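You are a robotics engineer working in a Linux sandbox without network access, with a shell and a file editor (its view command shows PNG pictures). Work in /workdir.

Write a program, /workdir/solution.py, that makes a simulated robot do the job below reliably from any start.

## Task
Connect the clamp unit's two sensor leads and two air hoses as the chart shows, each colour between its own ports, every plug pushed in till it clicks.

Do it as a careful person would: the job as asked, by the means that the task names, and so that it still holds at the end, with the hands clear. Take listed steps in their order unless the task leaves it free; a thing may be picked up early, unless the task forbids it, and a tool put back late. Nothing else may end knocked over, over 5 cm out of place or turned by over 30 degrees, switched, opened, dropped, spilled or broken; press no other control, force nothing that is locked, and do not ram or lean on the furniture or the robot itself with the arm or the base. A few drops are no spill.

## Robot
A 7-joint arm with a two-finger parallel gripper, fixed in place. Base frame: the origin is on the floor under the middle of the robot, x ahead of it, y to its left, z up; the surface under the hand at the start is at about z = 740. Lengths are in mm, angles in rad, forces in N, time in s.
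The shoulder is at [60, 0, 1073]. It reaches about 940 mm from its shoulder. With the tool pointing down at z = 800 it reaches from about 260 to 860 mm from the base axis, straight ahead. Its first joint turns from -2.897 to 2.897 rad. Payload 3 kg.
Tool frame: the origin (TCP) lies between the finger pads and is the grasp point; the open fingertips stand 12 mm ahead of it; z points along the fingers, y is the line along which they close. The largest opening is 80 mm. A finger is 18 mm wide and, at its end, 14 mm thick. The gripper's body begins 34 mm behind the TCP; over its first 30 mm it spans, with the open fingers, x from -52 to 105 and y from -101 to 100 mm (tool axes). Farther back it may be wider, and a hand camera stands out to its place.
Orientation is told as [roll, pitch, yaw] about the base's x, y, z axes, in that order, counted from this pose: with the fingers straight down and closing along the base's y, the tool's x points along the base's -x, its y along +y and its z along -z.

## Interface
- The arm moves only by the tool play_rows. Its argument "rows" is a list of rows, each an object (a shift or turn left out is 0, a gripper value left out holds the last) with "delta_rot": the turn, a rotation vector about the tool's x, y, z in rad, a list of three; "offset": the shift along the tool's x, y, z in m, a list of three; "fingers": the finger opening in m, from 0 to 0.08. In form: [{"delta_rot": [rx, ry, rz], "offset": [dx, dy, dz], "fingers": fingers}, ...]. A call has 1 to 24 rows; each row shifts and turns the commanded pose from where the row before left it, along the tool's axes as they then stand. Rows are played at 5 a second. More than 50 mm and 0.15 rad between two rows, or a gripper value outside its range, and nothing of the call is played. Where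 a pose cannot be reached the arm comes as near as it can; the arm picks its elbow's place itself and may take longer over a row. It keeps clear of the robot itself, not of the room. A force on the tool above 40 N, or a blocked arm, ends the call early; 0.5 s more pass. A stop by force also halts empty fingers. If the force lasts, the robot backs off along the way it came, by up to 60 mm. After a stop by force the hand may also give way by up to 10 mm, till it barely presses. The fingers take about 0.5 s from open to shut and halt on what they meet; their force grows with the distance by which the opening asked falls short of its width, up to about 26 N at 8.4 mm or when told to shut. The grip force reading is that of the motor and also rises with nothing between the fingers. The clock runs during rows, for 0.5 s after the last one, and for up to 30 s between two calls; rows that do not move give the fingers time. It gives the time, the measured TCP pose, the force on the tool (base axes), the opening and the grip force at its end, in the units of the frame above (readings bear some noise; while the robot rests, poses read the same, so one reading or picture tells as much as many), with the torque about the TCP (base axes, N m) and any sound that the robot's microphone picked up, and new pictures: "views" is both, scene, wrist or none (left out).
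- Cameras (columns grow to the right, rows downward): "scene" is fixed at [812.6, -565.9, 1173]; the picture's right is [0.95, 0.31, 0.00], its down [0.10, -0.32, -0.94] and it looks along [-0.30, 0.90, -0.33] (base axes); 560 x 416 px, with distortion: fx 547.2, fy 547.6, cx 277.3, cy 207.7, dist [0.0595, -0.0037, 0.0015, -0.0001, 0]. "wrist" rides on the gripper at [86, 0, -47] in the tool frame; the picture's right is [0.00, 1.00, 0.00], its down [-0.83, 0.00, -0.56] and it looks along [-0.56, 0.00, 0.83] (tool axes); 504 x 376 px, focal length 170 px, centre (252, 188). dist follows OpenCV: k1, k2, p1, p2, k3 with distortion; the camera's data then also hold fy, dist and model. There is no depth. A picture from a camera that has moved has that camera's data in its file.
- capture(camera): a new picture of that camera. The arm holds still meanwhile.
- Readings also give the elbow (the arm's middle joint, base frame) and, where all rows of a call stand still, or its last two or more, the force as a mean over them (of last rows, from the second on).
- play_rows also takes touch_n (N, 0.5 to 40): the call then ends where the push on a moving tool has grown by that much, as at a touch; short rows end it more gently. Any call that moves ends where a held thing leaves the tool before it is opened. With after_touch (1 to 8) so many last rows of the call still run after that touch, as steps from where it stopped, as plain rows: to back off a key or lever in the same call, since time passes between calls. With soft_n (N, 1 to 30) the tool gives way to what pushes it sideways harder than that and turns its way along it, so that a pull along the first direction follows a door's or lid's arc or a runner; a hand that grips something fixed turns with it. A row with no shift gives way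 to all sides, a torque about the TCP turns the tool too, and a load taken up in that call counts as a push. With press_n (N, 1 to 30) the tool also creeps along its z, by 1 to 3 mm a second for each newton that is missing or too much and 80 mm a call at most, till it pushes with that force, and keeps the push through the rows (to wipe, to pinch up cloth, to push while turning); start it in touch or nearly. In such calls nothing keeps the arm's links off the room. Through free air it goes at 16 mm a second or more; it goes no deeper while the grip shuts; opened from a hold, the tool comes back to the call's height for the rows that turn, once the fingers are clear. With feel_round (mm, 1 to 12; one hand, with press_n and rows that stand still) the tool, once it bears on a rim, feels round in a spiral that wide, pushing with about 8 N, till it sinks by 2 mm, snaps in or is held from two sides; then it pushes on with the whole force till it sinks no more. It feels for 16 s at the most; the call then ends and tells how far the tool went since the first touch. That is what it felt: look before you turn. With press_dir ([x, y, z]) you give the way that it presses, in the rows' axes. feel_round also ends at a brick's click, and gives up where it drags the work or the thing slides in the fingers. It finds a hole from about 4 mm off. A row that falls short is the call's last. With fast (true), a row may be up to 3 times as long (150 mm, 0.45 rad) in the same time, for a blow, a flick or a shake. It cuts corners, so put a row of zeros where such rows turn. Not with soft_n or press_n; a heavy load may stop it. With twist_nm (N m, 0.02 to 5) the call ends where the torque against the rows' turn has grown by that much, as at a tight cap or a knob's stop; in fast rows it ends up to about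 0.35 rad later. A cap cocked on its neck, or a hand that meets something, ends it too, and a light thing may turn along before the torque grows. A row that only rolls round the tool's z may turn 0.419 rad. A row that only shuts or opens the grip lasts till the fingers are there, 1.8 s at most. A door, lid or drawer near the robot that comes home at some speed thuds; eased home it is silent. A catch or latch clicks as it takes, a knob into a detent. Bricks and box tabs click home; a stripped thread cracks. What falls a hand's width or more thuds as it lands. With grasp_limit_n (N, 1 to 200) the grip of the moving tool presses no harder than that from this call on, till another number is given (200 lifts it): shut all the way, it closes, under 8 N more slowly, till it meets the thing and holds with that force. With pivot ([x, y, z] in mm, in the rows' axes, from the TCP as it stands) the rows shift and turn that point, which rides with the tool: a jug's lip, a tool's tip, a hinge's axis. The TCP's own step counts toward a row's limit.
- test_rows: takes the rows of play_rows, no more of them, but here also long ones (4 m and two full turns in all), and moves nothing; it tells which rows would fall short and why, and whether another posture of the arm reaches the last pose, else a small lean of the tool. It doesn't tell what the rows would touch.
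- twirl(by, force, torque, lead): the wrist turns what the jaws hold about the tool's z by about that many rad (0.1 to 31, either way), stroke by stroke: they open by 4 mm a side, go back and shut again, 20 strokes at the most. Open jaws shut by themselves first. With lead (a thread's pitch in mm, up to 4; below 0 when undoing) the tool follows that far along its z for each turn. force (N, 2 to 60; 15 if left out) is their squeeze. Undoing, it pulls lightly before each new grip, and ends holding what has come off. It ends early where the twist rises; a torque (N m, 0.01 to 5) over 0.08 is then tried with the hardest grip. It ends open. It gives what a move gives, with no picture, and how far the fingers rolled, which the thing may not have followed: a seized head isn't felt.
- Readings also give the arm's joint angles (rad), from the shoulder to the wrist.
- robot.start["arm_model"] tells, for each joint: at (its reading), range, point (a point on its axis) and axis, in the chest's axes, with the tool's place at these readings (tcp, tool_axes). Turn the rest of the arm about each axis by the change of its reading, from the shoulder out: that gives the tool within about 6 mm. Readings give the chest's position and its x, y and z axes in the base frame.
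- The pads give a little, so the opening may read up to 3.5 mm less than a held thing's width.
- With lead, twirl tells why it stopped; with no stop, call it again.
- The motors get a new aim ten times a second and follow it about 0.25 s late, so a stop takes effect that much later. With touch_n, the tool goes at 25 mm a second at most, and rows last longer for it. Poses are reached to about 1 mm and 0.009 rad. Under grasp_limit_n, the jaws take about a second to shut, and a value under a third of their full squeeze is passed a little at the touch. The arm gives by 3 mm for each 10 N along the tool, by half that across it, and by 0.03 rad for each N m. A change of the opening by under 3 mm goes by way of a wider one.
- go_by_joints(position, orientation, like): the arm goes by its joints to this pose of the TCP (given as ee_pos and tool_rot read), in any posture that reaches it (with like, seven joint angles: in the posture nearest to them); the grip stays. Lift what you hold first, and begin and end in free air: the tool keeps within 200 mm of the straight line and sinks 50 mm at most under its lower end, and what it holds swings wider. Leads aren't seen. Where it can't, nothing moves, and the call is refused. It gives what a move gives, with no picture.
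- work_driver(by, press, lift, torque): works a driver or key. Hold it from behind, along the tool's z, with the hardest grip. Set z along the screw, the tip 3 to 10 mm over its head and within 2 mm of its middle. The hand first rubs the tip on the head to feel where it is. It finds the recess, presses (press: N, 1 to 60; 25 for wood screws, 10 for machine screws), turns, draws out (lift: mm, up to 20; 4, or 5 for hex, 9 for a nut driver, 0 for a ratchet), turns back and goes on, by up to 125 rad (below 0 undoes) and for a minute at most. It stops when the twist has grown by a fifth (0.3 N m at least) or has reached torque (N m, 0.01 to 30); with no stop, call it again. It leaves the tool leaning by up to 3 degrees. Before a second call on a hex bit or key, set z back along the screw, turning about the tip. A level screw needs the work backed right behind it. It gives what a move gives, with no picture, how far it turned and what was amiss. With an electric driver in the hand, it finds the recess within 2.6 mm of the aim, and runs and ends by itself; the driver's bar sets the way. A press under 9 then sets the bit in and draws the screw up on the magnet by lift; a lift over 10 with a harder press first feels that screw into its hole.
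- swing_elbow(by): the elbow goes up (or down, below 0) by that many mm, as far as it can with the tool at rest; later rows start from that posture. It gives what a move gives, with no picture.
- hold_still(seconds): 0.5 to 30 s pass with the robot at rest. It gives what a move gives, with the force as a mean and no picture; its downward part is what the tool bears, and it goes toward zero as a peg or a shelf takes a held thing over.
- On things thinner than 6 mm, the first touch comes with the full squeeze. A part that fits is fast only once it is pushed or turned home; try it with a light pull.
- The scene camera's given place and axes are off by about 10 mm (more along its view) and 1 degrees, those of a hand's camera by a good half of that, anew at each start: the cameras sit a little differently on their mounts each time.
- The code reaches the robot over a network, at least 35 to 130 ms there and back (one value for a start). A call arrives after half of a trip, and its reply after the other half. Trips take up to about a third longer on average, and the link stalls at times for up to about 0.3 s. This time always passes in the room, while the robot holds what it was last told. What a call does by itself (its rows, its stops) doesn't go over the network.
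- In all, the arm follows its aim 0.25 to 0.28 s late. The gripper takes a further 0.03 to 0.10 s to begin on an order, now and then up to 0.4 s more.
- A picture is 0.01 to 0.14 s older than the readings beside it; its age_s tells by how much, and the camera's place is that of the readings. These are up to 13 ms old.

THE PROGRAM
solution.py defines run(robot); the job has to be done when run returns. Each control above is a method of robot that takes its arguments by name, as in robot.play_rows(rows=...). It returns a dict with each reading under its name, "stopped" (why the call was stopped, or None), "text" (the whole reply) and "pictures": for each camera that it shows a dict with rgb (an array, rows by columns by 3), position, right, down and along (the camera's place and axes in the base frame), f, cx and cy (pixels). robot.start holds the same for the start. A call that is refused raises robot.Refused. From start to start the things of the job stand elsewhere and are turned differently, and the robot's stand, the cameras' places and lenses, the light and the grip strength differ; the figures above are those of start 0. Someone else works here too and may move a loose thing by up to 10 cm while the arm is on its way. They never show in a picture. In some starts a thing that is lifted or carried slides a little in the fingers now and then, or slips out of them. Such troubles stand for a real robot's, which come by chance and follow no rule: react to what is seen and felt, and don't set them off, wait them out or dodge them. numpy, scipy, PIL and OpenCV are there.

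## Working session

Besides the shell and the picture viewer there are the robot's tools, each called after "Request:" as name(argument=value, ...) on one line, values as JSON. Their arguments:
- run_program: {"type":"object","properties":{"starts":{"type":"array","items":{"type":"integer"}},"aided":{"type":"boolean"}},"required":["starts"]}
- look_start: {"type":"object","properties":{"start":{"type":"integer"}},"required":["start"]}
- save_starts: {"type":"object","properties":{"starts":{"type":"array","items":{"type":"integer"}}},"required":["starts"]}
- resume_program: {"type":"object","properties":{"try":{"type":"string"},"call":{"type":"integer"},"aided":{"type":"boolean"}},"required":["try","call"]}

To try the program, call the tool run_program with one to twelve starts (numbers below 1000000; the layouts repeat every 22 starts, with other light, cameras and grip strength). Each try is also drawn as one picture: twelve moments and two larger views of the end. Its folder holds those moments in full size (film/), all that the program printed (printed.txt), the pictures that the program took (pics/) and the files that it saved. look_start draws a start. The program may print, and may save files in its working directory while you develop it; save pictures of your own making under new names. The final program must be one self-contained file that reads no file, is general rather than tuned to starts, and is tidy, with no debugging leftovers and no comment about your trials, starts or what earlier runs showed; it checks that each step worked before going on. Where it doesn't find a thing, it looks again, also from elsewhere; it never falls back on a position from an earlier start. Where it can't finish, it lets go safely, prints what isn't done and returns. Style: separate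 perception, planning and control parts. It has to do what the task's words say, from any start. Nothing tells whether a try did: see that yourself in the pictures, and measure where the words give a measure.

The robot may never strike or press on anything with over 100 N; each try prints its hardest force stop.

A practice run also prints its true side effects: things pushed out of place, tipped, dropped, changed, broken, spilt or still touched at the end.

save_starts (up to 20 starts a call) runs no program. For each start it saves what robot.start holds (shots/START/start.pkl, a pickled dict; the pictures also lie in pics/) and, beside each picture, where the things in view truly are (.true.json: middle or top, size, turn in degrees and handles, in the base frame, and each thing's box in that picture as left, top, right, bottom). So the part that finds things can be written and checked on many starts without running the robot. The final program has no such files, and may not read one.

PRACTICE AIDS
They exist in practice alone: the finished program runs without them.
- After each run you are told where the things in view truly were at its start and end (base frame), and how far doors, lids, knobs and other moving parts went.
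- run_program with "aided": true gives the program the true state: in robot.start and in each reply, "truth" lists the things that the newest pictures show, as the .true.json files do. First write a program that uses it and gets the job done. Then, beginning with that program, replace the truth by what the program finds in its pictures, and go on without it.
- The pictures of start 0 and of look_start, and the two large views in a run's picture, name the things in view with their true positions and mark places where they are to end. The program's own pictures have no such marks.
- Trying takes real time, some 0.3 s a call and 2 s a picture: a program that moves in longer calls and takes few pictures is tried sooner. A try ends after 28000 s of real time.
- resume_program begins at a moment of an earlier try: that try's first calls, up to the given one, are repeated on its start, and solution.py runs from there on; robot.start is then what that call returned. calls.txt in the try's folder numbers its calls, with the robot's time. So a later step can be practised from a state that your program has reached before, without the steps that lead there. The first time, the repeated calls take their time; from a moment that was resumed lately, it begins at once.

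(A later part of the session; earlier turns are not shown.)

```bash
cd /workdir && cat src/80_survey.py src/90_job.py
```

```text
# Poses of the tool in the unit's axes: a place, then yaw, pitch and roll in degrees.
FRONT_POSE = ((172, -90, 100), 0, -20, 0)
CALIBRATION_POSES = (((70, -75, 45), -40, -10, 0), ((100, -70, 70), 0, -10, 25), ((110, -75, 30), 0, -10, 0),
                     ((172, -30, 95), 0, 15, 0), ((240, -75, 30), 0, -10, 0), ((245, -70, 70), 0, -10, -25),
                     ((275, -75, 45), 40, -10, 0))
CHART_POSES = (((172, -20, 170), 0, -45, 0), ((100, -50, 190), 0, -40, 0), ((250, -50, 190), 0, -40, 0),
               ((172, 0, 220), 0, -35, 0))
LOOKOUTS = ((-130, -90, 170), (480, -90, 170), (172, -110, 170))
MORE_LOOKOUTS = ((-40, -170, 140), (380, -170, 140), (-220, -30, 200), (560, -70, 200), (172, -200, 140))
MIDDLE_PLACE = (172, -90, 170)
TRAVEL_HEIGHT, CARRY_HEIGHT = 45.0, 32.0        # of the TCP over the ports


def before_unit(unit, place, yaw, pitch, roll):
    return tool_pose(unit.to_world(place), facing(unit) + np.radians(yaw), *np.radians([pitch, roll]))


def survey_unit(arm, scene):
    """Finds the clamp unit and, on its ports, calibrates the hand's camera."""
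    start = arm.wrist_view()
    score, unit = find_unit([scene, start])
    middle = unit.to_world([UNIT_MIDDLE, 0, 0]) if score > 0.15 else arm.pose.origin
    for turn in (0.0, 0.3, -0.3, 0.7, -0.7, 1.1, -1.1):
        bearing = yaw_of(middle - SHOULDER) + turn
        high = tool_pose(SHOULDER + 440 * heading(bearing), bearing, -0.1)
        view = arm.look(at_height(arm.pose, high.origin[2]), high)
        for views in ([scene, view], [view]):
            score, unit = find_unit(views)
            if score > 0.35:
                break
        else:
            continue
        front = before_unit(unit, *FRONT_POSE)
        arm.move(at_height(front, high.origin[2] - 40))
        close = [arm.look(front, touch_n=6)]
        note("coarse", score=score)  # DEV
        score, unit = lock_on_ports(close[0], unit)
        if score > 0.4:
            close += [arm.look(before_unit(unit, *pose)) for pose in CALIBRATION_POSES]
            mount, unit, misfit, count = calibrate(close, unit, arm.given_mount)
            note("calibration", lock=score, misfit=misfit, count=count, unit=unit.origin)  # DEV
            if misfit < 0.6 and count >= 5:
                arm.mount = mount
                return unit
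    raise Trouble("the clamp unit was not found")


def survey_chart(arm, unit):
    """Finds the chart and reads it."""
    for pose in CHART_POSES:
        view = arm.look(before_unit(unit, *pose))
        score, chart = find_chart([view], unit)
        wiring = read_chart(view, chart)
        note("chart", score=score, read=bool(wiring))  # DEV
        if score > 0.25 and wiring:
            arm.move(before_unit(unit, MIDDLE_PLACE, 0, 0, 0), fingers=OPENING)
            return chart, wiring
    raise Trouble("the chart could not be read")


class Hand:
    """Looks at the bench and handles plugs and cables, checking each thing that it does."""

    def __init__(self, arm, site):
        self.arm, self.site = arm, site
        self.held = None                # the pose of a held plug in the tool's axes
        self.taken_at = None            # the tool's pose when it took that plug

    def way_to(self, goal):
        height = self.site.unit.origin[2] + (TRAVEL_HEIGHT if self.held is None else CARRY_HEIGHT)
        return self.site.route(self.arm.pose, goal, height, self.held)

    def sight(self, *poses, **options):
        return BenchSight(self.arm.look(*poses, **options), self.site.unit, self.site.solids())

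    def leads_in(self, sight):
        return sight.leads({colour: len(self.site.free_ports(colour)) for colour in self.site.wiring})

    def find_leads(self, colours, thorough):
        """For each colour, all leads as they show in the sight that has its loose plugs best."""
        site, best = self.site, {}

        def look_from(pose):
            sight = self.sight(*self.way_to(pose))
            leads = self.leads_in(sight)
            for colour in colours:
                plugs = leads[colour].plugs
                distance = max([np.linalg.norm(plug.origin - sight.view.camera.origin) for plug in plugs], default=0)
                traced = sum(min(len(cable), 30) for cable in leads[colour].cables)
                merit = 1000 * len(plugs) + 3 * traced - distance
                if plugs and (colour not in best or merit > best[colour][0]):
                    best[colour] = (merit, distance, leads)

        ports = [PORTS[port] for colour in colours for port in site.wiring[colour]]
        side = min(ports) if np.mean(ports) < UNIT_MIDDLE else max(ports)
        for count, place in enumerate(sorted(LOOKOUTS, key=lambda place: abs(place[0] - side)) + list(MORE_LOOKOUTS)):
            if not reachable(site.before(place)) or site.clearance([site.before(place)]) < MARGIN:
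                continue
            look_from(site.before(place))
            far = [plug for colour, (_, distance, leads) in best.items() if distance > 345 for plug in leads[colour].plugs]
            nearer = site.lookout_over(far) if far else None
            if nearer is not None:
                look_from(nearer)
            whole = [len(leads[colour].plugs) == len(site.free_ports(colour)) for colour, (*_, leads) in best.items()]
            if count >= thorough and (any(whole) or (whole and count >= 2)):
                break
        return {colour: leads for colour, (*_, leads) in best.items()}

    def hover(self, tool):
        """Goes to a little over a grip and looks at it."""
        self.arm.move(*self.way_to(tool.moved(UP * HOVER)))
        return self.sight(tool.moved(UP * HOVER), touch_n=6)

    def descend(self, goal):
        """Lowers the tool to the goal, or to just over what it meets; tells how far short it is."""
        arm = self.arm
        arm.move(at_height(goal, arm.pose.origin[2] - 4), touch_n=6)
        for height in (7.0, 0.0):
            if not arm.try_move(goal.moved(UP * height), step=4, rest=1, touch_n=4):
                arm.move(arm.pose.moved(UP * 1.0))
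                break
        return arm.pose.origin[2] - goal.origin[2]

    def rise(self):
        self.arm.move(self.arm.pose.moved(UP * HOVER), step=15, fingers=None)

    def drag(self, step):
        """Pinches a cable, draws it to the step's goal and lets go."""
        arm = self.arm
        tool = self.hover(step.tool).cable_under(step.colour, step.tool)
        if tool is None:
            raise Trouble("the cable is not where it was")
        note("cable", shift=step.tool.to_local(tool.origin)[1], turn=wrap(tool_yaw(tool) - tool_yaw(step.tool)))  # DEV
        turn = wrap(tool_yaw(tool) - tool_yaw(step.tool))
        turned = (tool_pose(tool.origin, tool_yaw(tool) - back, tool_pitch(tool)) for back in np.clip(turn, [0, -0.15, -0.3], [0, 0.15, 0.3]))
        tool = next((pose for pose in turned if reachable(pose, -4) and self.site.clearance([pose]) > MARGIN - 2), None)
        if tool is None:
            raise Trouble("the cable cannot be pinched where it lies")
        short = self.descend(tool)
        width = arm.set_fingers(0)
        note("pinch", short=short, width=width, pitch=tool_pitch(tool), at=place_of(self.site, tool), to=place_of(self.site, step.goal))  # DEV
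        if not 0.4 < width < 9.5:
            raise Trouble("the cable was missed")
        way = [pose.moved(UP * DRAG_LIFT) for pose in [tool] + glide(tool, step.goal, 15)]
        arm.move(*way, touch_n=6)
        arm.try_move(step.goal.moved(UP * 4), step=5, touch_n=3)
        arm.set_fingers(OPENING)
        self.rise()

    def take(self, step):
        """Finds the step's plug again from close by and grips it."""
        plug, tool = step.plug, step.tool
        for _ in range(3):
            above = tool
            leads = self.leads_in(self.hover(above))
            near = [seen for seen in leads[step.colour].plugs if np.linalg.norm(seen.origin - plug.origin) < 25]
            if not near:
                raise Trouble("the plug is not where it was")
            plug = min(near, key=lambda seen: np.linalg.norm(seen.origin - plug.origin))
            cost, tool = best_grip(self.site, plug, Clutter.of(leads.values(), plug))
            note("close", off=step.plug.to_local(plug.origin), turn=wrap(yaw_of(plug.axes[:, 0]) - yaw_of(step.plug.axes[:, 0])), cost=cost, pitch=tool and tool_pitch(tool))  # DEV
            if tool is None:
                raise Trouble("the plug cannot be taken where it lies")
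            if np.linalg.norm(tool.origin - above.origin) < 9 and tool.axes[:, 0] @ above.axes[:, 0] > 0.9:
                break
        self.grip(tool, plug)
        self.check_hold(step.colour, self.arm.pose)

    def grip(self, tool, plug):
        short = self.descend(tool)
        if short > 5.5:
            raise Trouble("the fingers came down on something")
        width = self.arm.set_fingers(0)
        note("grip", short=short, width=width)  # DEV
        if not 11.5 < width < 15.5:
            raise Trouble("the plug is not alone between the fingers")
        self.taken_at = tool = self.arm.pose
        self.held = tool.inverse().carry(lying(plug.origin, tool_yaw(tool)))
        self.held.origin[1] = 0.0

    def check_hold(self, colour, *poses, **options):
        """Looks at the held plug and takes account of how far it has slid or tipped."""
        sight = self.sight(*poses, **options)
        believed = self.arm.pose.carry(self.held)
        plug, quality = held_plug(sight, colour, believed)
        x, _, z = believed.to_local(plug.origin)
        tip = Rotation.from_matrix(believed.axes.T @ plug.axes).as_rotvec()[1]
        note("hold", quality=quality, x=x, z=z, tip=np.degrees(tip), width=self.arm.opening)  # DEV
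        keep("hold", (colour, self.held))  # DEV
        change = np.array([x, 0, z, 0, tip, 0])
        doubt = np.array([1.2, 0, 0.8, 0, 0.05, 0])
        self.held = self.held.nudged(change - np.clip(change, -doubt, doubt))
        x, _, z = self.held.origin
        if self.arm.opening < 11 or quality < 0.55 or not -12 < x < 5 or not 1.5 < z < 14 or abs(tip) > 0.3:
            raise Trouble("the plug sits badly in the fingers")

    def tool_for(self, port, out):
        """The tool's pose that has the held plug so far out of its seat in a port."""
        return self.site.seated(port, out).carry(self.held.inverse())

    def insert(self, colour, port):
        """Carries the held plug to its port, pushes it in till it clicks and lets go."""
        nose = NOSE_LENGTH[is_air_port(port)]
        self.arm.move(*self.way_to(self.tool_for(port, nose + 18)), touch_n=7)
        for _ in range(3):
            self.check_hold(colour, self.tool_for(port, nose + 18), touch_n=7)
            self.arm.try_move(self.tool_for(port, nose + 4), step=5, rest=1, touch_n=6)
            if self.push_home(port):
                return self.release(colour, port)
            self.arm.try_move(self.arm.pose.moved(-(nose + 12) * self.site.unit.axes[:, 1]), step=3, touch_n=20)
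        raise Trouble("the plug did not click into " + port)

    def push_home(self, port, clicked=False):
        """Pushes, feeling round if need be; tells whether the plug clicked in and bears a light pull."""
        arm, inward, since = self.arm, self.site.unit.axes[:, 1], len(self.arm.sounds)
        arm.try_move(self.tool_for(port, -8), step=2, touch_n=15)
        note("push", clicked=arm.heard(since, "snap"), miss=self.site.seated(port).to_local(arm.pose.to_world(self.held.origin)))  # DEV
        if not (clicked or arm.heard(since, "snap", "click")) and arm.opening > 11:
            arm.play([{}] * 4, press_n=17, feel_round=6, press_dir=(inward @ arm.pose.axes).tolist())
            note("feel", clicked=arm.heard(since, "snap"), miss=self.site.seated(port).to_local(arm.pose.to_world(self.held.origin)))  # DEV
        if not (clicked or arm.heard(since, "snap", "click")):
            return False
        home = arm.pose
        arm.try_move(home.moved(-10 * inward), step=0.5, touch_n=4)
        note("pull", stopped=bool(arm.reply["stopped"]), moved=(home.origin - arm.pose.origin) @ inward)  # DEV
        return (home.origin - arm.pose.origin) @ inward < 2.5 and not arm.heard(since, "pop")

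    def release(self, colour, port):
        self.site.connected[port], self.held = colour, None
        self.arm.set_fingers(20)
        self.rise()
        self.arm.set_fingers(OPENING)

    def push_again(self, port):
        """Makes sure of a plug that sits in its port."""
        colour = self.site.connected.pop(port)
        seat = self.site.seated(port)
        tool = tool_pose(seat.to_world([-GRIP_BEHIND - 1, 0, 6]), facing(self.site.unit))
        self.arm.move(*self.way_to(tool), fingers=20)
        self.grip(tool, seat)
        self.taken_at = None
        if not self.push_home(port, clicked=True):
            raise Trouble("the plug does not hold in " + port)
        self.release(colour, port)

    def let_go(self):
        """Lays a held plug down, where it came from if it can, and takes the hand up."""
        arm, site = self.arm, self.site
        if self.held is not None and arm.opening > 11:
            x, y, _ = site.unit.to_local(arm.pose.origin)
            ahead = site.over_bench(site.unit.to_world([x, min(y, -110), 0]), facing(site.unit), tool_pitch(arm.pose), 2)
            for spot in filter(None, (self.taken_at, ahead)):
                try:
                    arm.move(*self.way_to(spot), touch_n=7)
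                    break
                except Trouble:
                    continue
            arm.try_move(at_height(arm.pose, spot.origin[2] + 0.5), step=4, touch_n=3)
        self.held = None
        arm.set_fingers(max(OPENING, min(arm.opening + 8, 40)))
        arm.try_move(arm.pose.moved(UP * HOVER), step=15)
        arm.set_fingers(OPENING)


class Job:
    """Takes one step after another, looking anew before each, till all ports hold their plugs."""
    MOST_STEPS, MOST_SETBACKS = 70, 12

    def __init__(self, arm, site):
        self.arm, self.site, self.hand = arm, site, Hand(arm, site)
        self.setbacks = dict.fromkeys(site.wiring, 0)       # steps with a lead since its last plug went in
        self.failed_grasps = dict.fromkeys(site.wiring, 0)  # since it was last moved
        self.pinches = []
        self.doubtful = set()                               # ports whose plug may have been pulled

    def plan(self, colours):
        sights = self.hand.find_leads(colours, thorough=min(self.setbacks[colour] for colour in colours) // 3)
        steps = [plan_step(self.site, leads, colour, self.failed_grasps[colour], self.pinches)
                 for colour, leads in sights.items()]
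        for (colour, leads), step in zip(sights.items(), steps): note("ends", colour=colour, at=" ".join(place_of(self.site, plug) for plug in leads[colour].plugs), covered=leads[colour].covered, step=type(step).__name__, cost=step and step.cost)  # DEV
        steps = [step for step in steps if step is not None]
        if not steps:
            raise Trouble("no way was found to a plug of the %s lead" % " or ".join(colours))
        return choose_step(self.site, {colour: leads[colour] for colour, leads in sights.items()}, steps)

    def advance(self):
        colours = next_colours(self.site, self.setbacks)
        try:
            step = self.plan(colours)
            colours = [step.colour]
        finally:
            for colour in colours:
                self.setbacks[colour] += 1
        if isinstance(step, Drag):
            self.pinches.append(step.tool.origin)
            self.failed_grasps[step.colour] = 0
            self.hand.drag(step)
        else:
            self.failed_grasps[step.colour] += 1
            self.hand.take(step)
            self.hand.insert(step.colour, step.port)
            self.failed_grasps[step.colour] = self.setbacks[step.colour] = 0

    def inspect(self):
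        """Looks at every connected port; tells whether all is well, and notes what is not."""
        site, well = self.site, True
        for air in (False, True):
            ports = [port for port in site.connected if is_air_port(port) == air]
            if ports:
                middle = np.mean([PORTS[port] for port in ports])
                sight = self.hand.sight(*self.hand.way_to(site.before((middle, -10, 95))))
            for port in ports:
                out, quality = sight.seat_fit(site.connected[port], site.seated(port))
                note("seat", port=port, out=out, quality=quality)  # DEV
                if quality < 0.3:
                    del site.connected[port]
                    well = False
                elif out > 3.5:
                    self.doubtful.add(port)
        self.doubtful &= set(site.connected)
        return well and not self.doubtful

    def step(self):
        """Does the next thing; tells whether the job is done."""
        site = self.site
        if any(site.free_ports(colour) for colour in site.wiring):
            self.advance()
        elif self.inspect():
            return True
        else:
            while self.doubtful:
                self.hand.push_again(self.doubtful.pop())
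        return False

    def run(self):
        for _ in range(self.MOST_STEPS):
            if min((self.setbacks[colour] for colour in next_colours(self.site, self.setbacks)), default=0) >= self.MOST_SETBACKS:
                break
            since = len(self.arm.sounds)
            try:
                if self.step():
                    break
            except (Trouble, self.arm.robot.Refused) as trouble:
                print("Setback:", trouble)
                note("trouble", text=str(trouble))  # DEV
                self.hand.let_go()
            if self.arm.heard(since, "pop"):
                self.doubtful = set(self.site.connected)
                self.inspect()
        self.arm.move(*self.hand.way_to(self.site.before(MIDDLE_PLACE)))


def run(robot):
    arm, site = Arm(robot), None
    try:
        unit = survey_unit(arm, View.of(robot.start["pictures"]["scene"]))
        site = Site(unit, *survey_chart(arm, unit))
        keep("site", (arm.mount, unit, site.chart))  # DEV
        Job(arm, site).run()
    except (Trouble, robot.Refused) as trouble:
        print("Stopped:", trouble)
    if site is None:
        print("Not done: no lead is connected.")
        return
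    missing = ["%s to %s" % (colour, port) for colour in site.wiring for port in site.free_ports(colour)]
    print("Not done: " + ", ".join(missing) if missing else "All eight plugs have clicked into their ports.")
```

```bash
cd /workdir && cat src/60_plan.py
```

```text
# ======================================================================================
# Planning
# ======================================================================================

WRIST_BEHIND, WRIST_ASIDE = 207.0, 88.0     # from the TCP: along the tool, and towards the shoulder
WRIST_REACH, NEAREST = 703.0, 300.0         # from the shoulder; the TCP from the shoulder's axis
WRIST_MIDDLE, WRIST_RANGE = 0.785, 2.7      # of the tool's yaw less its bearing from the shoulder
PITCHES = (0.0, -0.12, -0.24)               # the tool leans back to reach farther
OPENING = 24.0                              # of the fingers, to go round a plug or a cable
GRIP_BEHIND = 4.0                           # the TCP behind a held plug's middle
HOVER = 30.0                                # over a grip, for a close look
DRAG_LIFT = 17.0                            # of the fingers while they draw a cable
MARGIN = 6.0                                # between the hand and the equipment


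def box_points(low, high, step):
    """Points on a box's faces."""
    points = lattice(*[np.linspace(a, b, int(np.ceil((b - a) / step)) + 1) for a, b in zip(low, high)])
    return points[(np.isclose(points, low) | np.isclose(points, high)).any(1)]


HAND_POINTS = np.concatenate([box_points(low, high, 12.0 if high[2] > -60 else 30.0)
                              for low, high in hand_boxes(OPENING)])
PLUG_POINTS = box_points((BOOT_END, -7, -7), (NUT_FRONT + 13, 7, 7), 7.0)


def wrist_turn(tool):
    """How far the wrist's last joint is from the middle of its range."""
    return wrap(tool_yaw(tool) - yaw_of(tool.origin - SHOULDER) - WRIST_MIDDLE)


def reachable(tool, spare=0.0):
    along = tool.axes[:, 2]
    wrist = tool.origin - WRIST_BEHIND * along - SHOULDER
    aside = wrist - (wrist @ along) * along
    wrist = wrist - WRIST_ASIDE * aside / np.linalg.norm(aside)
    return (np.linalg.norm(wrist) < WRIST_REACH - spare and abs(wrist_turn(tool)) < WRIST_RANGE
            and np.linalg.norm((tool.origin - SHOULDER)[:2]) > NEAREST)


def glide(start, goal, step=25.0):
    """Poses on the straight way to the goal, turning the way round that the wrist allows."""
    shift, tip = goal.origin - start.origin, tool_pitch(goal) - tool_pitch(start)
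    turn = (wrist_turn(goal) - wrist_turn(start)
            + wrap(yaw_of(goal.origin - SHOULDER) - yaw_of(start.origin - SHOULDER)))
    count = int(np.ceil(max(np.linalg.norm(shift) / step, np.hypot(turn, tip) / 0.13, 1)))
    return [tool_pose(start.origin + share * shift, tool_yaw(start) + share * turn, tool_pitch(start) + share * tip)
            for share in np.arange(1, count) / count] + [goal]


@dataclass
class Site:
    """The equipment on the bench, the wiring that is asked for, and the colour in each port so far."""
    unit: Pose
    chart: Pose
    wiring: dict
    connected: dict = field(default_factory=dict)

    @property
    def bench(self):
        return self.unit.origin[2] - PORT_HEIGHT

    def free_ports(self, colour):
        return [port for port in self.wiring[colour] if port not in self.connected]

    def before(self, place, yaw=0.0, pitch=0.0, roll=0.0):
        return tool_pose(self.unit.to_world(place), facing(self.unit) + yaw, pitch, roll)

    def over_bench(self, place, yaw, pitch, gap):
        """The tool's pose with the fingers' lowest corner so far over the bench."""
        return at_height(tool_pose(place, yaw, pitch),
                         self.bench + gap + FINGERTIP * np.cos(pitch) + 9 * abs(np.sin(pitch)))

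    def seated(self, port, out=0.0):
        """The pose of a plug in a port, or so far out of it."""
        return lying(self.unit.to_world([PORTS[port], -NUT_FRONT - out, 0]), facing(self.unit))

    def solids(self):
        plugs = [Solid.box(self.seated(port), (BOOT_END - 8, -7, -7), (NUT_FRONT, 7, 7)) for port in self.connected]
        return unit_solids(self.unit) + [chart_solid(self.chart)] + plugs

    def clearance(self, tools, held=None):
        """The least distance of the hand, and of a plug in it, from the equipment."""
        points = HAND_POINTS if held is None else np.r_[HAND_POINTS, held.to_world(PLUG_POINTS)]
        points = np.concatenate([tool.to_world(points) for tool in tools])
        return min(solid.distance(points).min() for solid in self.solids())

    def route(self, start, goal, height, held=None):
        """A clear way that rises to at least this height, crosses the bench and ends over the goal."""
        depths = [self.unit.to_local(tool.origin)[1] for tool in (start, goal)]
        for rise in (0, 25, 60, 120):
            first, last = (at_height(tool, max(height + rise, tool.origin[2])) for tool in (start, goal))
            needed = min(MARGIN, self.clearance([first, last], held)) - 0.5
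            for lane in (-50, -90, -130):
                corners = [tool.moved(self.unit.axes[:, 1] * min(lane - depth, 0))
                           for tool, depth in zip((first, last), depths)]
                way = glide(first, corners[0]) + glide(*corners) + glide(corners[1], last)
                if needed > 0 and self.clearance(way, held) >= needed:
                    return [first] + way
        raise Trouble("there is no clear way for the hand")

    def lookout_over(self, plugs):
        """A pose from which the hand's camera sees these plugs from near by."""
        x, y, _ = np.mean([self.unit.to_local(plug.origin) for plug in plugs], axis=0)
        poses = (self.before((x, y - back, 105)) for back in np.arange(45, 300, 20))
        return next((pose for pose in poses if reachable(pose) and self.clearance([pose]) > 15), None)


@dataclass
class Grasp:
    """Take a plug and put it into a port."""
    colour: str
    plug: Pose
    port: str
    tool: Pose
    cost: float


@dataclass
class Drag:
    """Pinch a cable and draw its plug towards where it can be taken."""
    colour: str
    plug: Pose
    tool: Pose
    goal: Pose
    cost: float


@dataclass
class Clutter:
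    """Points of what lies on the bench."""
    cables: np.ndarray
    plugs: np.ndarray

    @classmethod
    def of(cls, leads, apart_from=None):
        plugs = [plug.to_world(PLUG_POINTS) for lead in leads for plug in lead.plugs if plug is not apart_from]
        none = [np.zeros((0, 3))]
        return cls(np.concatenate(none + [lead.points for lead in leads]), np.concatenate(none + plugs))

    def under(self, tool):
        """How many points of cables, and of plugs, lie under or between the open fingers."""
        flat = tool_pose(tool.origin, tool_yaw(tool))
        return [int((np.abs(flat.to_local(points)[:, :2]) < (11, OPENING / 2 + 16)).all(1).sum())
                for points in (self.cables, self.plugs)]


def gaps_to(points, line):
    """Each point's distance on the bench from the nearest of the line's points."""
    return np.linalg.norm(points[:, None, :2] - line[:, :2], axis=2).min(1, initial=np.inf)


def best_grip(site, plug, clutter, spare=0.0):
    """The cost and the tool's pose of the best grip on a plug; no pose if there is none.

    The fingers stay above cables that lie under them.
    """
    options = []
    for turn, pitch in lattice((0.0, 0.15, -0.15, 0.3, -0.3, 0.42, -0.42), PITCHES):
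        pose = (plug.to_world([-GRIP_BEHIND, 0, 0]), yaw_of(plug.axes[:, 0]) + turn, pitch)
        cables, plugs = clutter.under(site.over_bench(*pose, 0))
        cost = 45 * abs(turn) + 60 * abs(pitch) + 5 * np.sqrt(cables) + 50 * np.sqrt(plugs)
        options.append((cost, site.over_bench(*pose, 4.8 if cables > 2 else 2.0 + 4 * pitch)))
    for cost, tool in sorted(options, key=lambda option: option[0]):
        if reachable(tool, spare) and site.clearance([tool]) > MARGIN + spare - 1:
            return cost, tool
    return np.inf, None


def best_pinch(site, cable, indices, clutter, avoid):
    """The cost, the tool's pose and the index of the best pinch on a stretch of cable, or None."""
    options = []
    for i in indices[indices < len(cable) - 3]:
        yaw = yaw_of(cable[i - 2] - cable[i + 2])
        bend = abs(wrap(yaw_of(cable[i - 3] - cable[i]) - yaw_of(cable[i] - cable[i + 3])))
        others = replace(clutter, cables=clutter.cables[gaps_to(clutter.cables, cable[max(i - 6, 0):i + 7]) > 6])
        cables, plugs = others.under(tool_pose(cable[i], yaw))
        cost = (0.6 * i + 10 * bend + 12 * np.sqrt(cables) + 50 * np.sqrt(plugs)
                + 20 * (gaps_to(np.reshape(avoid, (-1, 3)), cable[i:i + 1]) < 20).sum())
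        options += [(cost + 15 * min(abs(turn), 0.6) + 60 * abs(pitch), site.over_bench(cable[i], yaw + turn, pitch, 0.5), i)
                    for turn, pitch in lattice((0.0, 0.2, -0.2, np.pi), PITCHES)]
    options.sort(key=lambda option: option[0])
    return next((option for option in options
                 if reachable(option[1], 2) and site.clearance([option[1]]) > MARGIN + 3), None)


def trail(plug, pinch, shift, leash=0.0):
    """A plug's last pose and its track, as the cable that it trails on is drawn along a line."""
    track = [plug.origin[:2]]
    leash = max(leash, np.linalg.norm(pinch[:2] - track[0]))
    for share in np.linspace(0.1, 1, 10):
        hand = (pinch + share * shift)[:2]
        away = track[-1] - hand
        track.append(hand + away * min(1.0, leash / max(np.hypot(*away), 1.0)))
    track = np.c_[track, np.full(len(track), plug.origin[2])]
    moved = np.linalg.norm(track[-1] - track[0]) > 5
    return lying(track[-1], yaw_of(away)) if moved else plug, track


def drag_options(site, leads, colour, index, port, pinch):
    """The drags from one pinch: a first price, the tool's goal, and what would become of the plug."""
    cost, tool, i = pinch
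    lead = leads[colour]
    plug, slack = lead.plugs[index], CABLE_LENGTH - 5.0 * i
    anchors = [site.seated(name).origin for name in site.wiring[colour] if name in site.connected]
    others = Clutter.of([other for other in leads.values() if other is not lead])
    for distance, turn in lattice((40, 65, 90, 120, 160, 200, 250, 310), np.linspace(-1.8, 1.8, 13)):
        shift = -distance * heading(facing(site.unit) + turn)
        hand = tool.origin + shift
        drawn, track = trail(plug, tool.origin, shift)
        x, y, _ = site.unit.to_local(drawn.origin)
        if (drawn is plug or y < -160 or site.unit.to_local(hand)[1] < -250
                or any(np.linalg.norm(hand - anchor) > slack - 30 for anchor in anchors)):
            continue
        mates = [trail(mate, tool.origin, shift, slack - 130)[0] for mate in lead.plugs if mate is not plug]
        bunching = sum(max(38 - np.linalg.norm(mate.origin - drawn.origin), 0) for mate in mates)
        swept = (gaps_to(others.cables, np.r_[track, np.linspace(tool.origin, hand, 11)]) < 14).sum()
        askew = abs(wrap(yaw_of(drawn.axes[:, 0]) - facing(site.unit)))
        price = (cost + 0.05 * distance + 0.02 * abs(x - PORTS[port]) + 0.15 * max(y + 50, 0) + 8 * askew
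                 + 5 * bunching + 1.5 * np.sqrt(swept))
        swing = wrap(yaw_of(drawn.origin - hand) - yaw_of(plug.origin - tool.origin))
        around = replace(others, plugs=np.concatenate([others.plugs] + [mate.to_world(PLUG_POINTS) for mate in mates]))
        yield price, tool, tool_pose(hand, tool_yaw(tool) + swing, tool_pitch(tool)), drawn, track, around


def plan_drag(site, leads, colour, index, port, avoid):
    """The best drag for one plug; None if there is none."""
    plug, cable = leads[colour].plugs[index], leads[colour].cables[index]
    clutter = Clutter.of(leads.values())
    pinches = [best_pinch(site, cable, np.arange(*stretch), clutter, avoid) for stretch in ((3, 10), (10, 20), (20, 37))]
    options = [option for pinch in pinches if pinch for option in drag_options(site, leads, colour, index, port, pinch)]
    best = None
    for price, tool, goal, drawn, track, around in sorted(options, key=lambda option: option[0]):
        if best is not None and 30 + price > best.cost:
            break
        gaps = np.min([solid.distance(track) for solid in site.solids()], axis=0)
        if reachable(goal) and gaps.min() > min(gaps[0], 12) - 1:
            cost = 30 + price + min(best_grip(site, drawn, around, 18)[0], 60)
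            if (best is None or cost < best.cost) and site.clearance(glide(tool, goal)) > MARGIN - 2:
                best = Drag(colour, plug, tool, goal, cost)
    return best


def assign_ports(site, plugs, ports):
    """Pairs plugs (by index) with ports so that the lead won't cross itself; the leading plug is first."""
    across = [site.unit.to_local(plug.origin)[0] for plug in plugs]
    order, ports = np.argsort(across), sorted(ports, key=PORTS.get)
    if np.mean(across) < np.mean([PORTS[port] for port in ports]):
        order, ports = order[::-1], ports[::-1]
    return list(zip(order, ports))


def plan_step(site, leads, colour, failures, avoid):
    """The cheapest next step with one lead; None if there is none. Failed grasps speak for a drag."""
    steps = []
    for rank, (index, port) in enumerate(assign_ports(site, leads[colour].plugs, site.free_ports(colour))):
        plug = leads[colour].plugs[index]
        cost, tool = best_grip(site, plug, Clutter.of(leads.values(), plug), 3)
        options = [Grasp(colour, plug, port, tool, cost + 25 * failures)] if tool is not None else []
        if not options or options[0].cost > 35:
            options.append(plan_drag(site, leads, colour, index, port, avoid))
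        steps += [replace(step, cost=step.cost + 80 * rank) for step in options if step is not None]
        if any(step.cost < 80 for step in steps):
            break
    return min(steps, key=lambda step: step.cost, default=None)


def next_colours(site, setbacks):
    """The leads to choose from: one that is begun, else those of the first kind that is still loose."""
    def urgency(colour):
        return setbacks[colour] // 5, len(site.free_ports(colour)), is_air_port(site.wiring[colour][0])

    waiting = [colour for colour in site.wiring if site.free_ports(colour)]
    return [colour for colour in waiting if urgency(colour) == min(map(urgency, waiting))]


def choose_step(site, leads, steps):
    """Of the steps for several leads: the lead on top first, then the one nearer to the unit."""
    def cost(step):
        away = abs(site.unit.to_local(step.plug.origin)[0] - UNIT_MIDDLE)
        missing = len(site.free_ports(step.colour)) - len(leads[step.colour].plugs)
        return 0.15 * step.cost + 10 * min(leads[step.colour].covered, 6) + 0.2 * away + 40 * missing

    return min(steps, key=cost)
```

```bash
cd /workdir && cat src/50_leads.py; cat dev/logwrap.py; cat build.sh
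```

```text
# ------------------------------------------------------------------------- leads and plugs

def prism(start, end, section, end_section=None):
    end_section = section if end_section is None else end_section
    return np.r_[np.c_[np.full(len(section), start), section], np.c_[np.full(len(end_section), end), end_section]]


CIRCLE = np.array([[np.cos(a), np.sin(a)] for a in np.linspace(0, 2 * np.pi, 10, endpoint=False)])
SLEEVE = prism(SLEEVE_END, NUT_START, PLUG_SECTION)
NUT = prism(NUT_START, NUT_FRONT, PLUG_SECTION)
BOOT = prism(BOOT_END, SLEEVE_END, 3.0 * CIRCLE, 4.2 * CIRCLE)
TAIL = prism(BOOT_END - 14, BOOT_END, CABLE_RADIUS * CIRCLE)
WHOLE_PLUG = np.r_[SLEEVE, NUT, BOOT]


def depth_inside(view, corners, pixels):
    """How many pixels inside the outline of a convex body each pixel lies."""
    flat = view.project(corners)
    hull = flat[cv2.convexHull(flat.astype(np.float32), returnPoints=False)[:, 0]]
    sides = np.roll(hull, -1, 0) - hull
    inward = sides[:, ::-1] * [-1, 1] / np.maximum(np.linalg.norm(sides, axis=1, keepdims=True), 1e-9)
    return (pixels @ inward.T - (inward * hull).sum(1)).min(1)


def coloured_share(view, plug, pixels):
    """How much of each pixel a plug at this pose would fill with its colour."""
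    def cover(part):
        return ramp(depth_inside(view, plug.to_world(part), pixels), -0.9, 0.9)

    share = np.maximum(np.maximum(cover(SLEEVE), cover(BOOT)), cover(TAIL))
    if plug.to_local(view.camera.origin)[0] > NUT_START:
        share = share * (1 - cover(NUT))
    return share


def pixels_around(view, corners, margin):
    """The pixels within so many mm of a convex body's outline."""
    margin = 1 + margin * view.focal[0] / max(view.camera.to_local(corners.mean(0))[2], 20.0)
    flat = view.project(corners)
    size = np.array(view.rgb.shape[1::-1])
    low, high = np.clip([flat.min(0) - margin, flat.max(0) + margin + 1], 0, size).astype(int)
    pixels = lattice(np.arange(low[0], high[0]), np.arange(low[1], high[1]))
    return pixels[depth_inside(view, corners, pixels) > -margin]


def values_at(image, pixels):
    return image[pixels[:, 1].astype(int), pixels[:, 0].astype(int)]


def overlap(seen, model):
    return float(np.minimum(seen, model).sum() / max(np.maximum(seen, model).sum(), 1.0))


def solve(misfits, count):
    """The numbers, of the order of 1, that make the misfits least."""
    def slopes(x):
        here = misfits(x)
        return np.stack([(misfits(x + 0.01 * step) - here) / 0.01 for step in np.eye(count)], axis=1)

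    return least_squares(misfits, np.zeros(count), slopes, loss="soft_l1", max_nfev=25, ftol=1e-4).x


def fit_outline(view, pixels, seen, guess):
    """Shifts and turns a lying plug so that its outline fits the seen colour; also gives the overlap."""
    def pose(x):
        return guess.nudged([5 * x[0], 5 * x[1], 0, 0, 0, 0.4 * x[2]])

    def misfits(x):
        return np.r_[2 * (coloured_share(view, pose(x), pixels) - seen), x]

    plug = pose(solve(misfits, 3))
    return plug, overlap(seen, coloured_share(view, plug, pixels))


@dataclass
class Lead:
    """A lead as it lies: its loose plugs, the cable behind each, and points all over its cable."""
    plugs: list
    cables: list
    covered: int                        # how much of it lies under other leads
    points: np.ndarray


class BenchSight:
    """What a view of the hand's camera shows of the leads that lie on the bench."""

    def __init__(self, view, unit, obstacles):
        self.view, self.unit = view, unit
        self.bench = unit.origin[2] - PORT_HEIGHT
        self.obstacles = obstacles
        self.hand = [Solid.box(view.tool, *box) for box in hand_boxes(view.opening)[:5]]
        height, width = view.rgb.shape[:2]
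        probes = lattice(np.arange(4, width, 8), np.arange(4, height, 8))
        front = self.open_bench(probes) & (np.abs(unit.to_local(self.on_bench(probes))[:, 1] + 90) < 120)
        white = np.median(values_at(view.rgb, probes[front] if front.sum() > 30 else probes), axis=0)
        self.strength = colour_maps(view.rgb, np.maximum(white, 1.0))
        self.maps, self.faint_maps = {}, {}
        for colour, image in self.strength.items():
            rows, columns = np.nonzero(image > 0.25)
            masked = np.zeros_like(image)
            masked[rows, columns] = image[rows, columns] * self.open_bench(np.c_[columns, rows])
            self.maps[colour], self.faint_maps[colour] = ramp(masked, 0.5, 1.5), ramp(masked, 0.25, 1.25)

    def on_bench(self, pixels, height=0.0):
        return self.view.on_plane(pixels, UP * (self.bench + height))

    def open_bench(self, pixels):
        """Which pixels show the bench round the unit, with nothing in the way."""
        rays = self.view.rays(pixels)
        x, y, _ = self.unit.to_local(self.on_bench(pixels)).T
        clear = (rays[:, 2] < -0.1) & (np.abs(x - UNIT_MIDDLE) < 750) & (y > -480) & (y < 230)
        for solid in self.obstacles + self.hand:
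            clear &= ~solid.blocks(self.view.camera.origin, rays, 1.5)
        return clear

    def patch(self, colour, corners, margin):
        pixels = pixels_around(self.view, corners, margin)
        pixels = pixels[self.open_bench(pixels)]
        return self.view, pixels, values_at(self.maps[colour], pixels)

    def share(self, colour, points):
        shares = self.view.sample(self.faint_maps[colour], np.reshape(points, (1, -1, 3)))
        return shares.reshape(np.shape(points)[:-1])

    def plugs(self, colour):
        """The loose plugs of a colour, the surest first."""
        solid = cv2.resize(self.maps[colour], None, fx=2, fy=2) > 0.5
        radius = cv2.distanceTransform(solid.astype(np.uint8), cv2.DIST_L2, 5) / 2
        rows, columns = np.nonzero((radius > 1.4) & (radius >= cv2.dilate(radius, np.ones((5, 5)))))
        seeds = self.on_bench(np.c_[columns, rows] / 2 - 0.25, PLUG_RADIUS)
        sizes = radius[rows, columns] * self.view.camera.to_local(seeds)[:, 2] / self.view.focal[0]
        tried, found = [], []
        for i in np.argsort(-sizes):
            if sizes[i] < 4.3 or len(tried) >= 8:
                break
            if all(np.linalg.norm(seeds[i] - other) > 13 for other in tried):
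                tried.append(seeds[i])
                quality, plug = self.plug_at(colour, seeds[i])
                if quality > 0.52:
                    found.append((quality, plug))
        plugs = []
        for _, plug in sorted(found, key=lambda item: -item[0]):
            if all(np.linalg.norm(plug.origin - other.origin) > 13 for other in plugs):
                plugs.append(plug)
        return plugs[:2]

    def plug_at(self, colour, seed):
        """How well the best plug with its sleeve at the seed and a cable behind it fits, and that plug."""
        view, pixels, seen = self.patch(colour, seed + 26 * np.c_[CIRCLE, np.zeros(len(CIRCLE))], 2)
        if len(pixels) < 30:
            return 0.0, None
        middle = (SLEEVE_END + NUT_START) / 2
        guesses = [lying(seed - middle * heading(yaw), yaw) for yaw in np.linspace(0, 2 * np.pi, 24, endpoint=False)]
        guesses.sort(key=lambda guess: -overlap(seen, coloured_share(view, guess, pixels)))
        distinct = []
        for guess in guesses:
            if all(guess.axes[:, 0] @ other.axes[:, 0] < 0.6 for other in distinct):
                distinct.append(guess)
        best = (0.0, None)
        for guess in distinct[:3]:
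            patch = self.patch(colour, guess.to_world(np.r_[WHOLE_PLUG, TAIL * [0.8, 1, 1]]), 4)
            if len(patch[1]) > 20:
                plug, quality = fit_outline(*patch, guess)
                quality += 0.02 * (len(self.cable(colour, plug, 40)[0]) - 8)
                if quality > best[0]:
                    best = (quality, plug)
        return best

    def cable(self, colour, plug, length=CABLE_LENGTH):
        """Follows a cable from its plug: points 5 mm apart, and how many of them others cover."""
        step, turns = 5.0, np.linspace(-0.5, 0.5, 15)
        point = plug.to_world([BOOT_END, 0, 0])
        yaw = yaw_of(-plug.axes[:, 0])
        points, covered, lost = [], 0, 0
        while len(points) * step < length and lost < 5:
            point[2] = self.bench + max(CABLE_RADIUS, PLUG_RADIUS - 0.6 * len(points))
            bends = yaw + turns[:, None] * [1.0, 1.4, 1.7]
            arcs = point + step * np.cumsum(np.stack([np.cos(bends), np.sin(bends), 0 * bends], -1), axis=1)
            best = np.argmax(self.share(colour, arcs) @ [0.45, 0.35, 0.2] - 0.25 * np.abs(turns))
            offsets = np.arange(-3.0, 3.1, 0.5)
            across = arcs[best, 0] + offsets[:, None] * heading(bends[best, 0] + np.pi / 2)
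            shares = self.share(colour, across)
            if shares.max() > 0.15:
                ahead, lost = shares @ across / shares.sum(), 0
            else:
                ahead, lost = arcs[best, 0], lost + 1
            mine = self.share(colour, ahead[None])[0]
            covered += any(self.share(other, ahead[None])[0] > max(mine, 0.3) for other in LEAD_COLOURS)
            yaw = yaw_of(ahead - point)
            point = ahead
            points.append(point.copy())
        return np.array(points[:len(points) - lost]).reshape(-1, 3), covered

    def cable_points(self, colour, plugs):
        """Points of a colour's cable, apart from its plugs."""
        rows, columns = np.nonzero(self.faint_maps[colour] > 0.4)
        pixels = np.c_[columns, rows].astype(float)
        for plug in plugs:
            pixels = pixels[depth_inside(self.view, plug.to_world(WHOLE_PLUG), pixels) < -2.0]
        points = self.on_bench(pixels, CABLE_RADIUS + 0.5)
        return points[np.unique(np.round(points[:, :2] / 2.5), axis=0, return_index=True)[1]]

    def leads(self, loose):
        """What lies of each lead, given how many loose plugs it has."""
        leads = {}
        for colour, count in loose.items():
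            plugs = self.plugs(colour)[:count] if count else []
            traces = [self.cable(colour, plug) for plug in plugs]
            leads[colour] = Lead(plugs, [cable for cable, _ in traces], sum(covered for _, covered in traces),
                                 self.cable_points(colour, plugs))
        return leads

    def cable_under(self, colour, tool):
        """The tool's pose, shifted and turned so that the cable under it runs between its fingers."""
        points = self.cable_points(colour, [])
        along, across, _ = at_height(tool_pose(tool.origin, tool_yaw(tool)), self.bench).to_local(points).T
        lines = lattice(np.arange(-12, 12.1, 0.5), np.arange(-0.8, 0.81, 0.04))
        near = np.abs(along) < 14
        gaps = np.abs(across[near] - lines[:, :1] - along[near] * np.tan(lines[:, 1:])) * np.cos(lines[:, 1:])
        votes = ramp(gaps, 4.5, 0.0).sum(1)
        offset, slant = lines[np.argmax(votes - 0.1 * np.abs(lines[:, 0]))]
        if votes.max() < 7:
            return None
        return tool_pose(tool.origin + offset * tool.axes[:, 1], tool_yaw(tool) - slant, tool_pitch(tool))

    def seat_fit(self, colour, seat):
        """How far out of its port the plug of a colour shows, and the overlap there."""
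        pixels = pixels_around(self.view, seat.to_world(WHOLE_PLUG), 2)
        seen = ramp(values_at(self.strength[colour], pixels), 0.5, 1.5)
        fits = [(overlap(seen, coloured_share(self.view, seat.nudged([-out, 0, 0, 0, 0, 0]), pixels)), out)
                for out in np.arange(-3, 14, 0.5)]
        return max(fits)[::-1]


# The faces of a held plug that the hand's camera sees, from far to near; bevels shorten them.
PLUG_FACES = ([prism(start, end, PLUG_SECTION[k:k + 2])
               for start, end in ((NUT_START - 1, NUT_FRONT - 0.5), (SLEEVE_END + 1, NUT_START - 1))
               for k in range(3)] + [prism(SLEEVE_END + 1, SLEEVE_END + 1, PLUG_SECTION), BOOT])


def fit_shading(view, guess, spread):
    """Moves a plug so that each of its faces, and each sector round it, is of one even shade."""
    def pose(x):
        return guess.nudged([*x[:3] * spread[:3], 0, x[3] * spread[3], 0])

    def misfits(x):
        layers = sectors
        for face in PLUG_FACES:
            cover = ramp(depth_inside(view, pose(x).to_world(face), pixels), -1, 1)[:, None]
            layers = np.c_[layers * (1 - cover), cover]
        shades = np.linalg.solve(layers.T @ layers + 0.01 * np.eye(layers.shape[1]), layers.T @ seen)
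        return np.r_[8 * (layers @ shades - seen).ravel(), x]

    pixels = pixels_around(view, guess.to_world(np.r_[SLEEVE, NUT]), 1.5)
    pixels = pixels[depth_inside(view, guess.to_world(TAIL * [1, 1.6, 1.6]), pixels) < 0]
    seen = values_at(view.rgb, pixels)
    seen = seen / max(np.percentile(seen.max(1), 80), 1.0)
    across, down = (pixels - view.project(guess.to_world([-5, 0, 0]))).T
    sectors = np.eye(10)[np.round(np.arctan2(across, down) * 10 / (2 * np.pi)).astype(int) % 10]
    return pose(solve(misfits, 4))


def held_plug(sight, colour, guess):
    """The pose of the plug between the fingers, which may have slid or tipped, and the overlap."""
    view = sight.view
    pixels = pixels_around(view, guess.to_world(WHOLE_PLUG), 8)
    seen = ramp(values_at(sight.strength[colour], pixels), 0.5, 1.5)
    plug = max((guess.nudged([x, 0, z, 0, 0, 0]) for x, z in lattice(np.arange(-9, 13, 1.5), (-3, 0, 3))),
               key=lambda plug: (overlap(seen, coloured_share(view, plug, pixels))
                                 - 0.02 * abs(plug.origin[2] - guess.origin[2])))
    for _ in range(2):
        plug = fit_shading(view, plug, np.array([2, 0.5, 1.5, 0.05]))
    pixels = pixels_around(view, plug.to_world(WHOLE_PLUG), 1)
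    seen = ramp(values_at(sight.strength[colour], pixels), 0.5, 1.5)
    return plug, overlap(seen, coloured_share(view, plug, pixels))




LOG, NOTES, KEPT = [], [], []
def _short(v):
    if isinstance(v, (float, np.floating)): return "%.2f" % v
    if isinstance(v, np.ndarray): return str(np.round(v, 1).tolist()).replace(" ", "")
    return str(v)
def note(what, **kw):
    NOTES.append("%d %s %s" % (len(LOG) - 1, what, " ".join("%s=%s" % (k, _short(v)) for k, v in kw.items())))
def _plain(v):
    if isinstance(v, Pose): return ("pose", v.origin, v.axes)
    if isinstance(v, (tuple, list)): return [_plain(x) for x in v]
    return v
def keep(what, v):
    KEPT.append((len(LOG) - 1, what, _plain(v)))
def place_of(site, pose):
    x, y, z = site.unit.to_local(pose.origin)
    sign = -1 if pose.axes[2, 2] < -0.5 else 1
    return "(%.0f,%.0f,%.0fd)" % (x, y, np.degrees(wrap(yaw_of(sign * pose.axes[:, 0]) - facing(site.unit))))
_run = run
def run(robot):
    import pickle, traceback, sys, time
    log = LOG
    del LOG[:], NOTES[:], KEPT[:]
    def pack(r):
        r = dict(r)
        if r.get("pictures"):
            r["pictures"] = {k: dict(p, rgb=cv2.imencode(".png", np.asarray(p["rgb"]))[1]) for k, p in r["pictures"].items()}
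        return r
    class Proxy:
        start = robot.start
        Refused = robot.Refused
        def __getattr__(self, name):
            def call(**kw):
                f = sys._getframe(1); stack = []
                while f is not None and len(stack) < 7:
                    stack.append(f.f_code.co_name); f = f.f_back
                try:
                    r = getattr(robot, name)(**kw)
                except robot.Refused as e:
                    log.append((name, kw, {"refused": str(e)}, stack)); raise
                log.append((name, kw, pack(r), stack))
                return r
            return call
    log.append(("start", {}, pack(robot.start), []))
    t0 = time.time()
    try:
        _run(Proxy())
    finally:
        note("end", real=time.time() - t0, cpu=time.process_time(), sim=log[-1][2].get("time"))
        pickle.dump(log, open("log.pkl", "wb"))
        pickle.dump(KEPT, open("kept.pkl", "wb"))
        open("notes.txt", "w").write("\n".join(NOTES) + "\n")
#!/bin/sh
# ./build.sh -> dev build with logging; ./build.sh final -> clean
cd /workdir
cat src/[0-9]*.py > dev/sol.py
if [ "$1" = final ]; then grep -v '# DEV$' dev/sol.py > solution.py; else cat dev/sol.py dev/logwrap.py > solution.py; fi
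python3 -m py_compile solution.py
```

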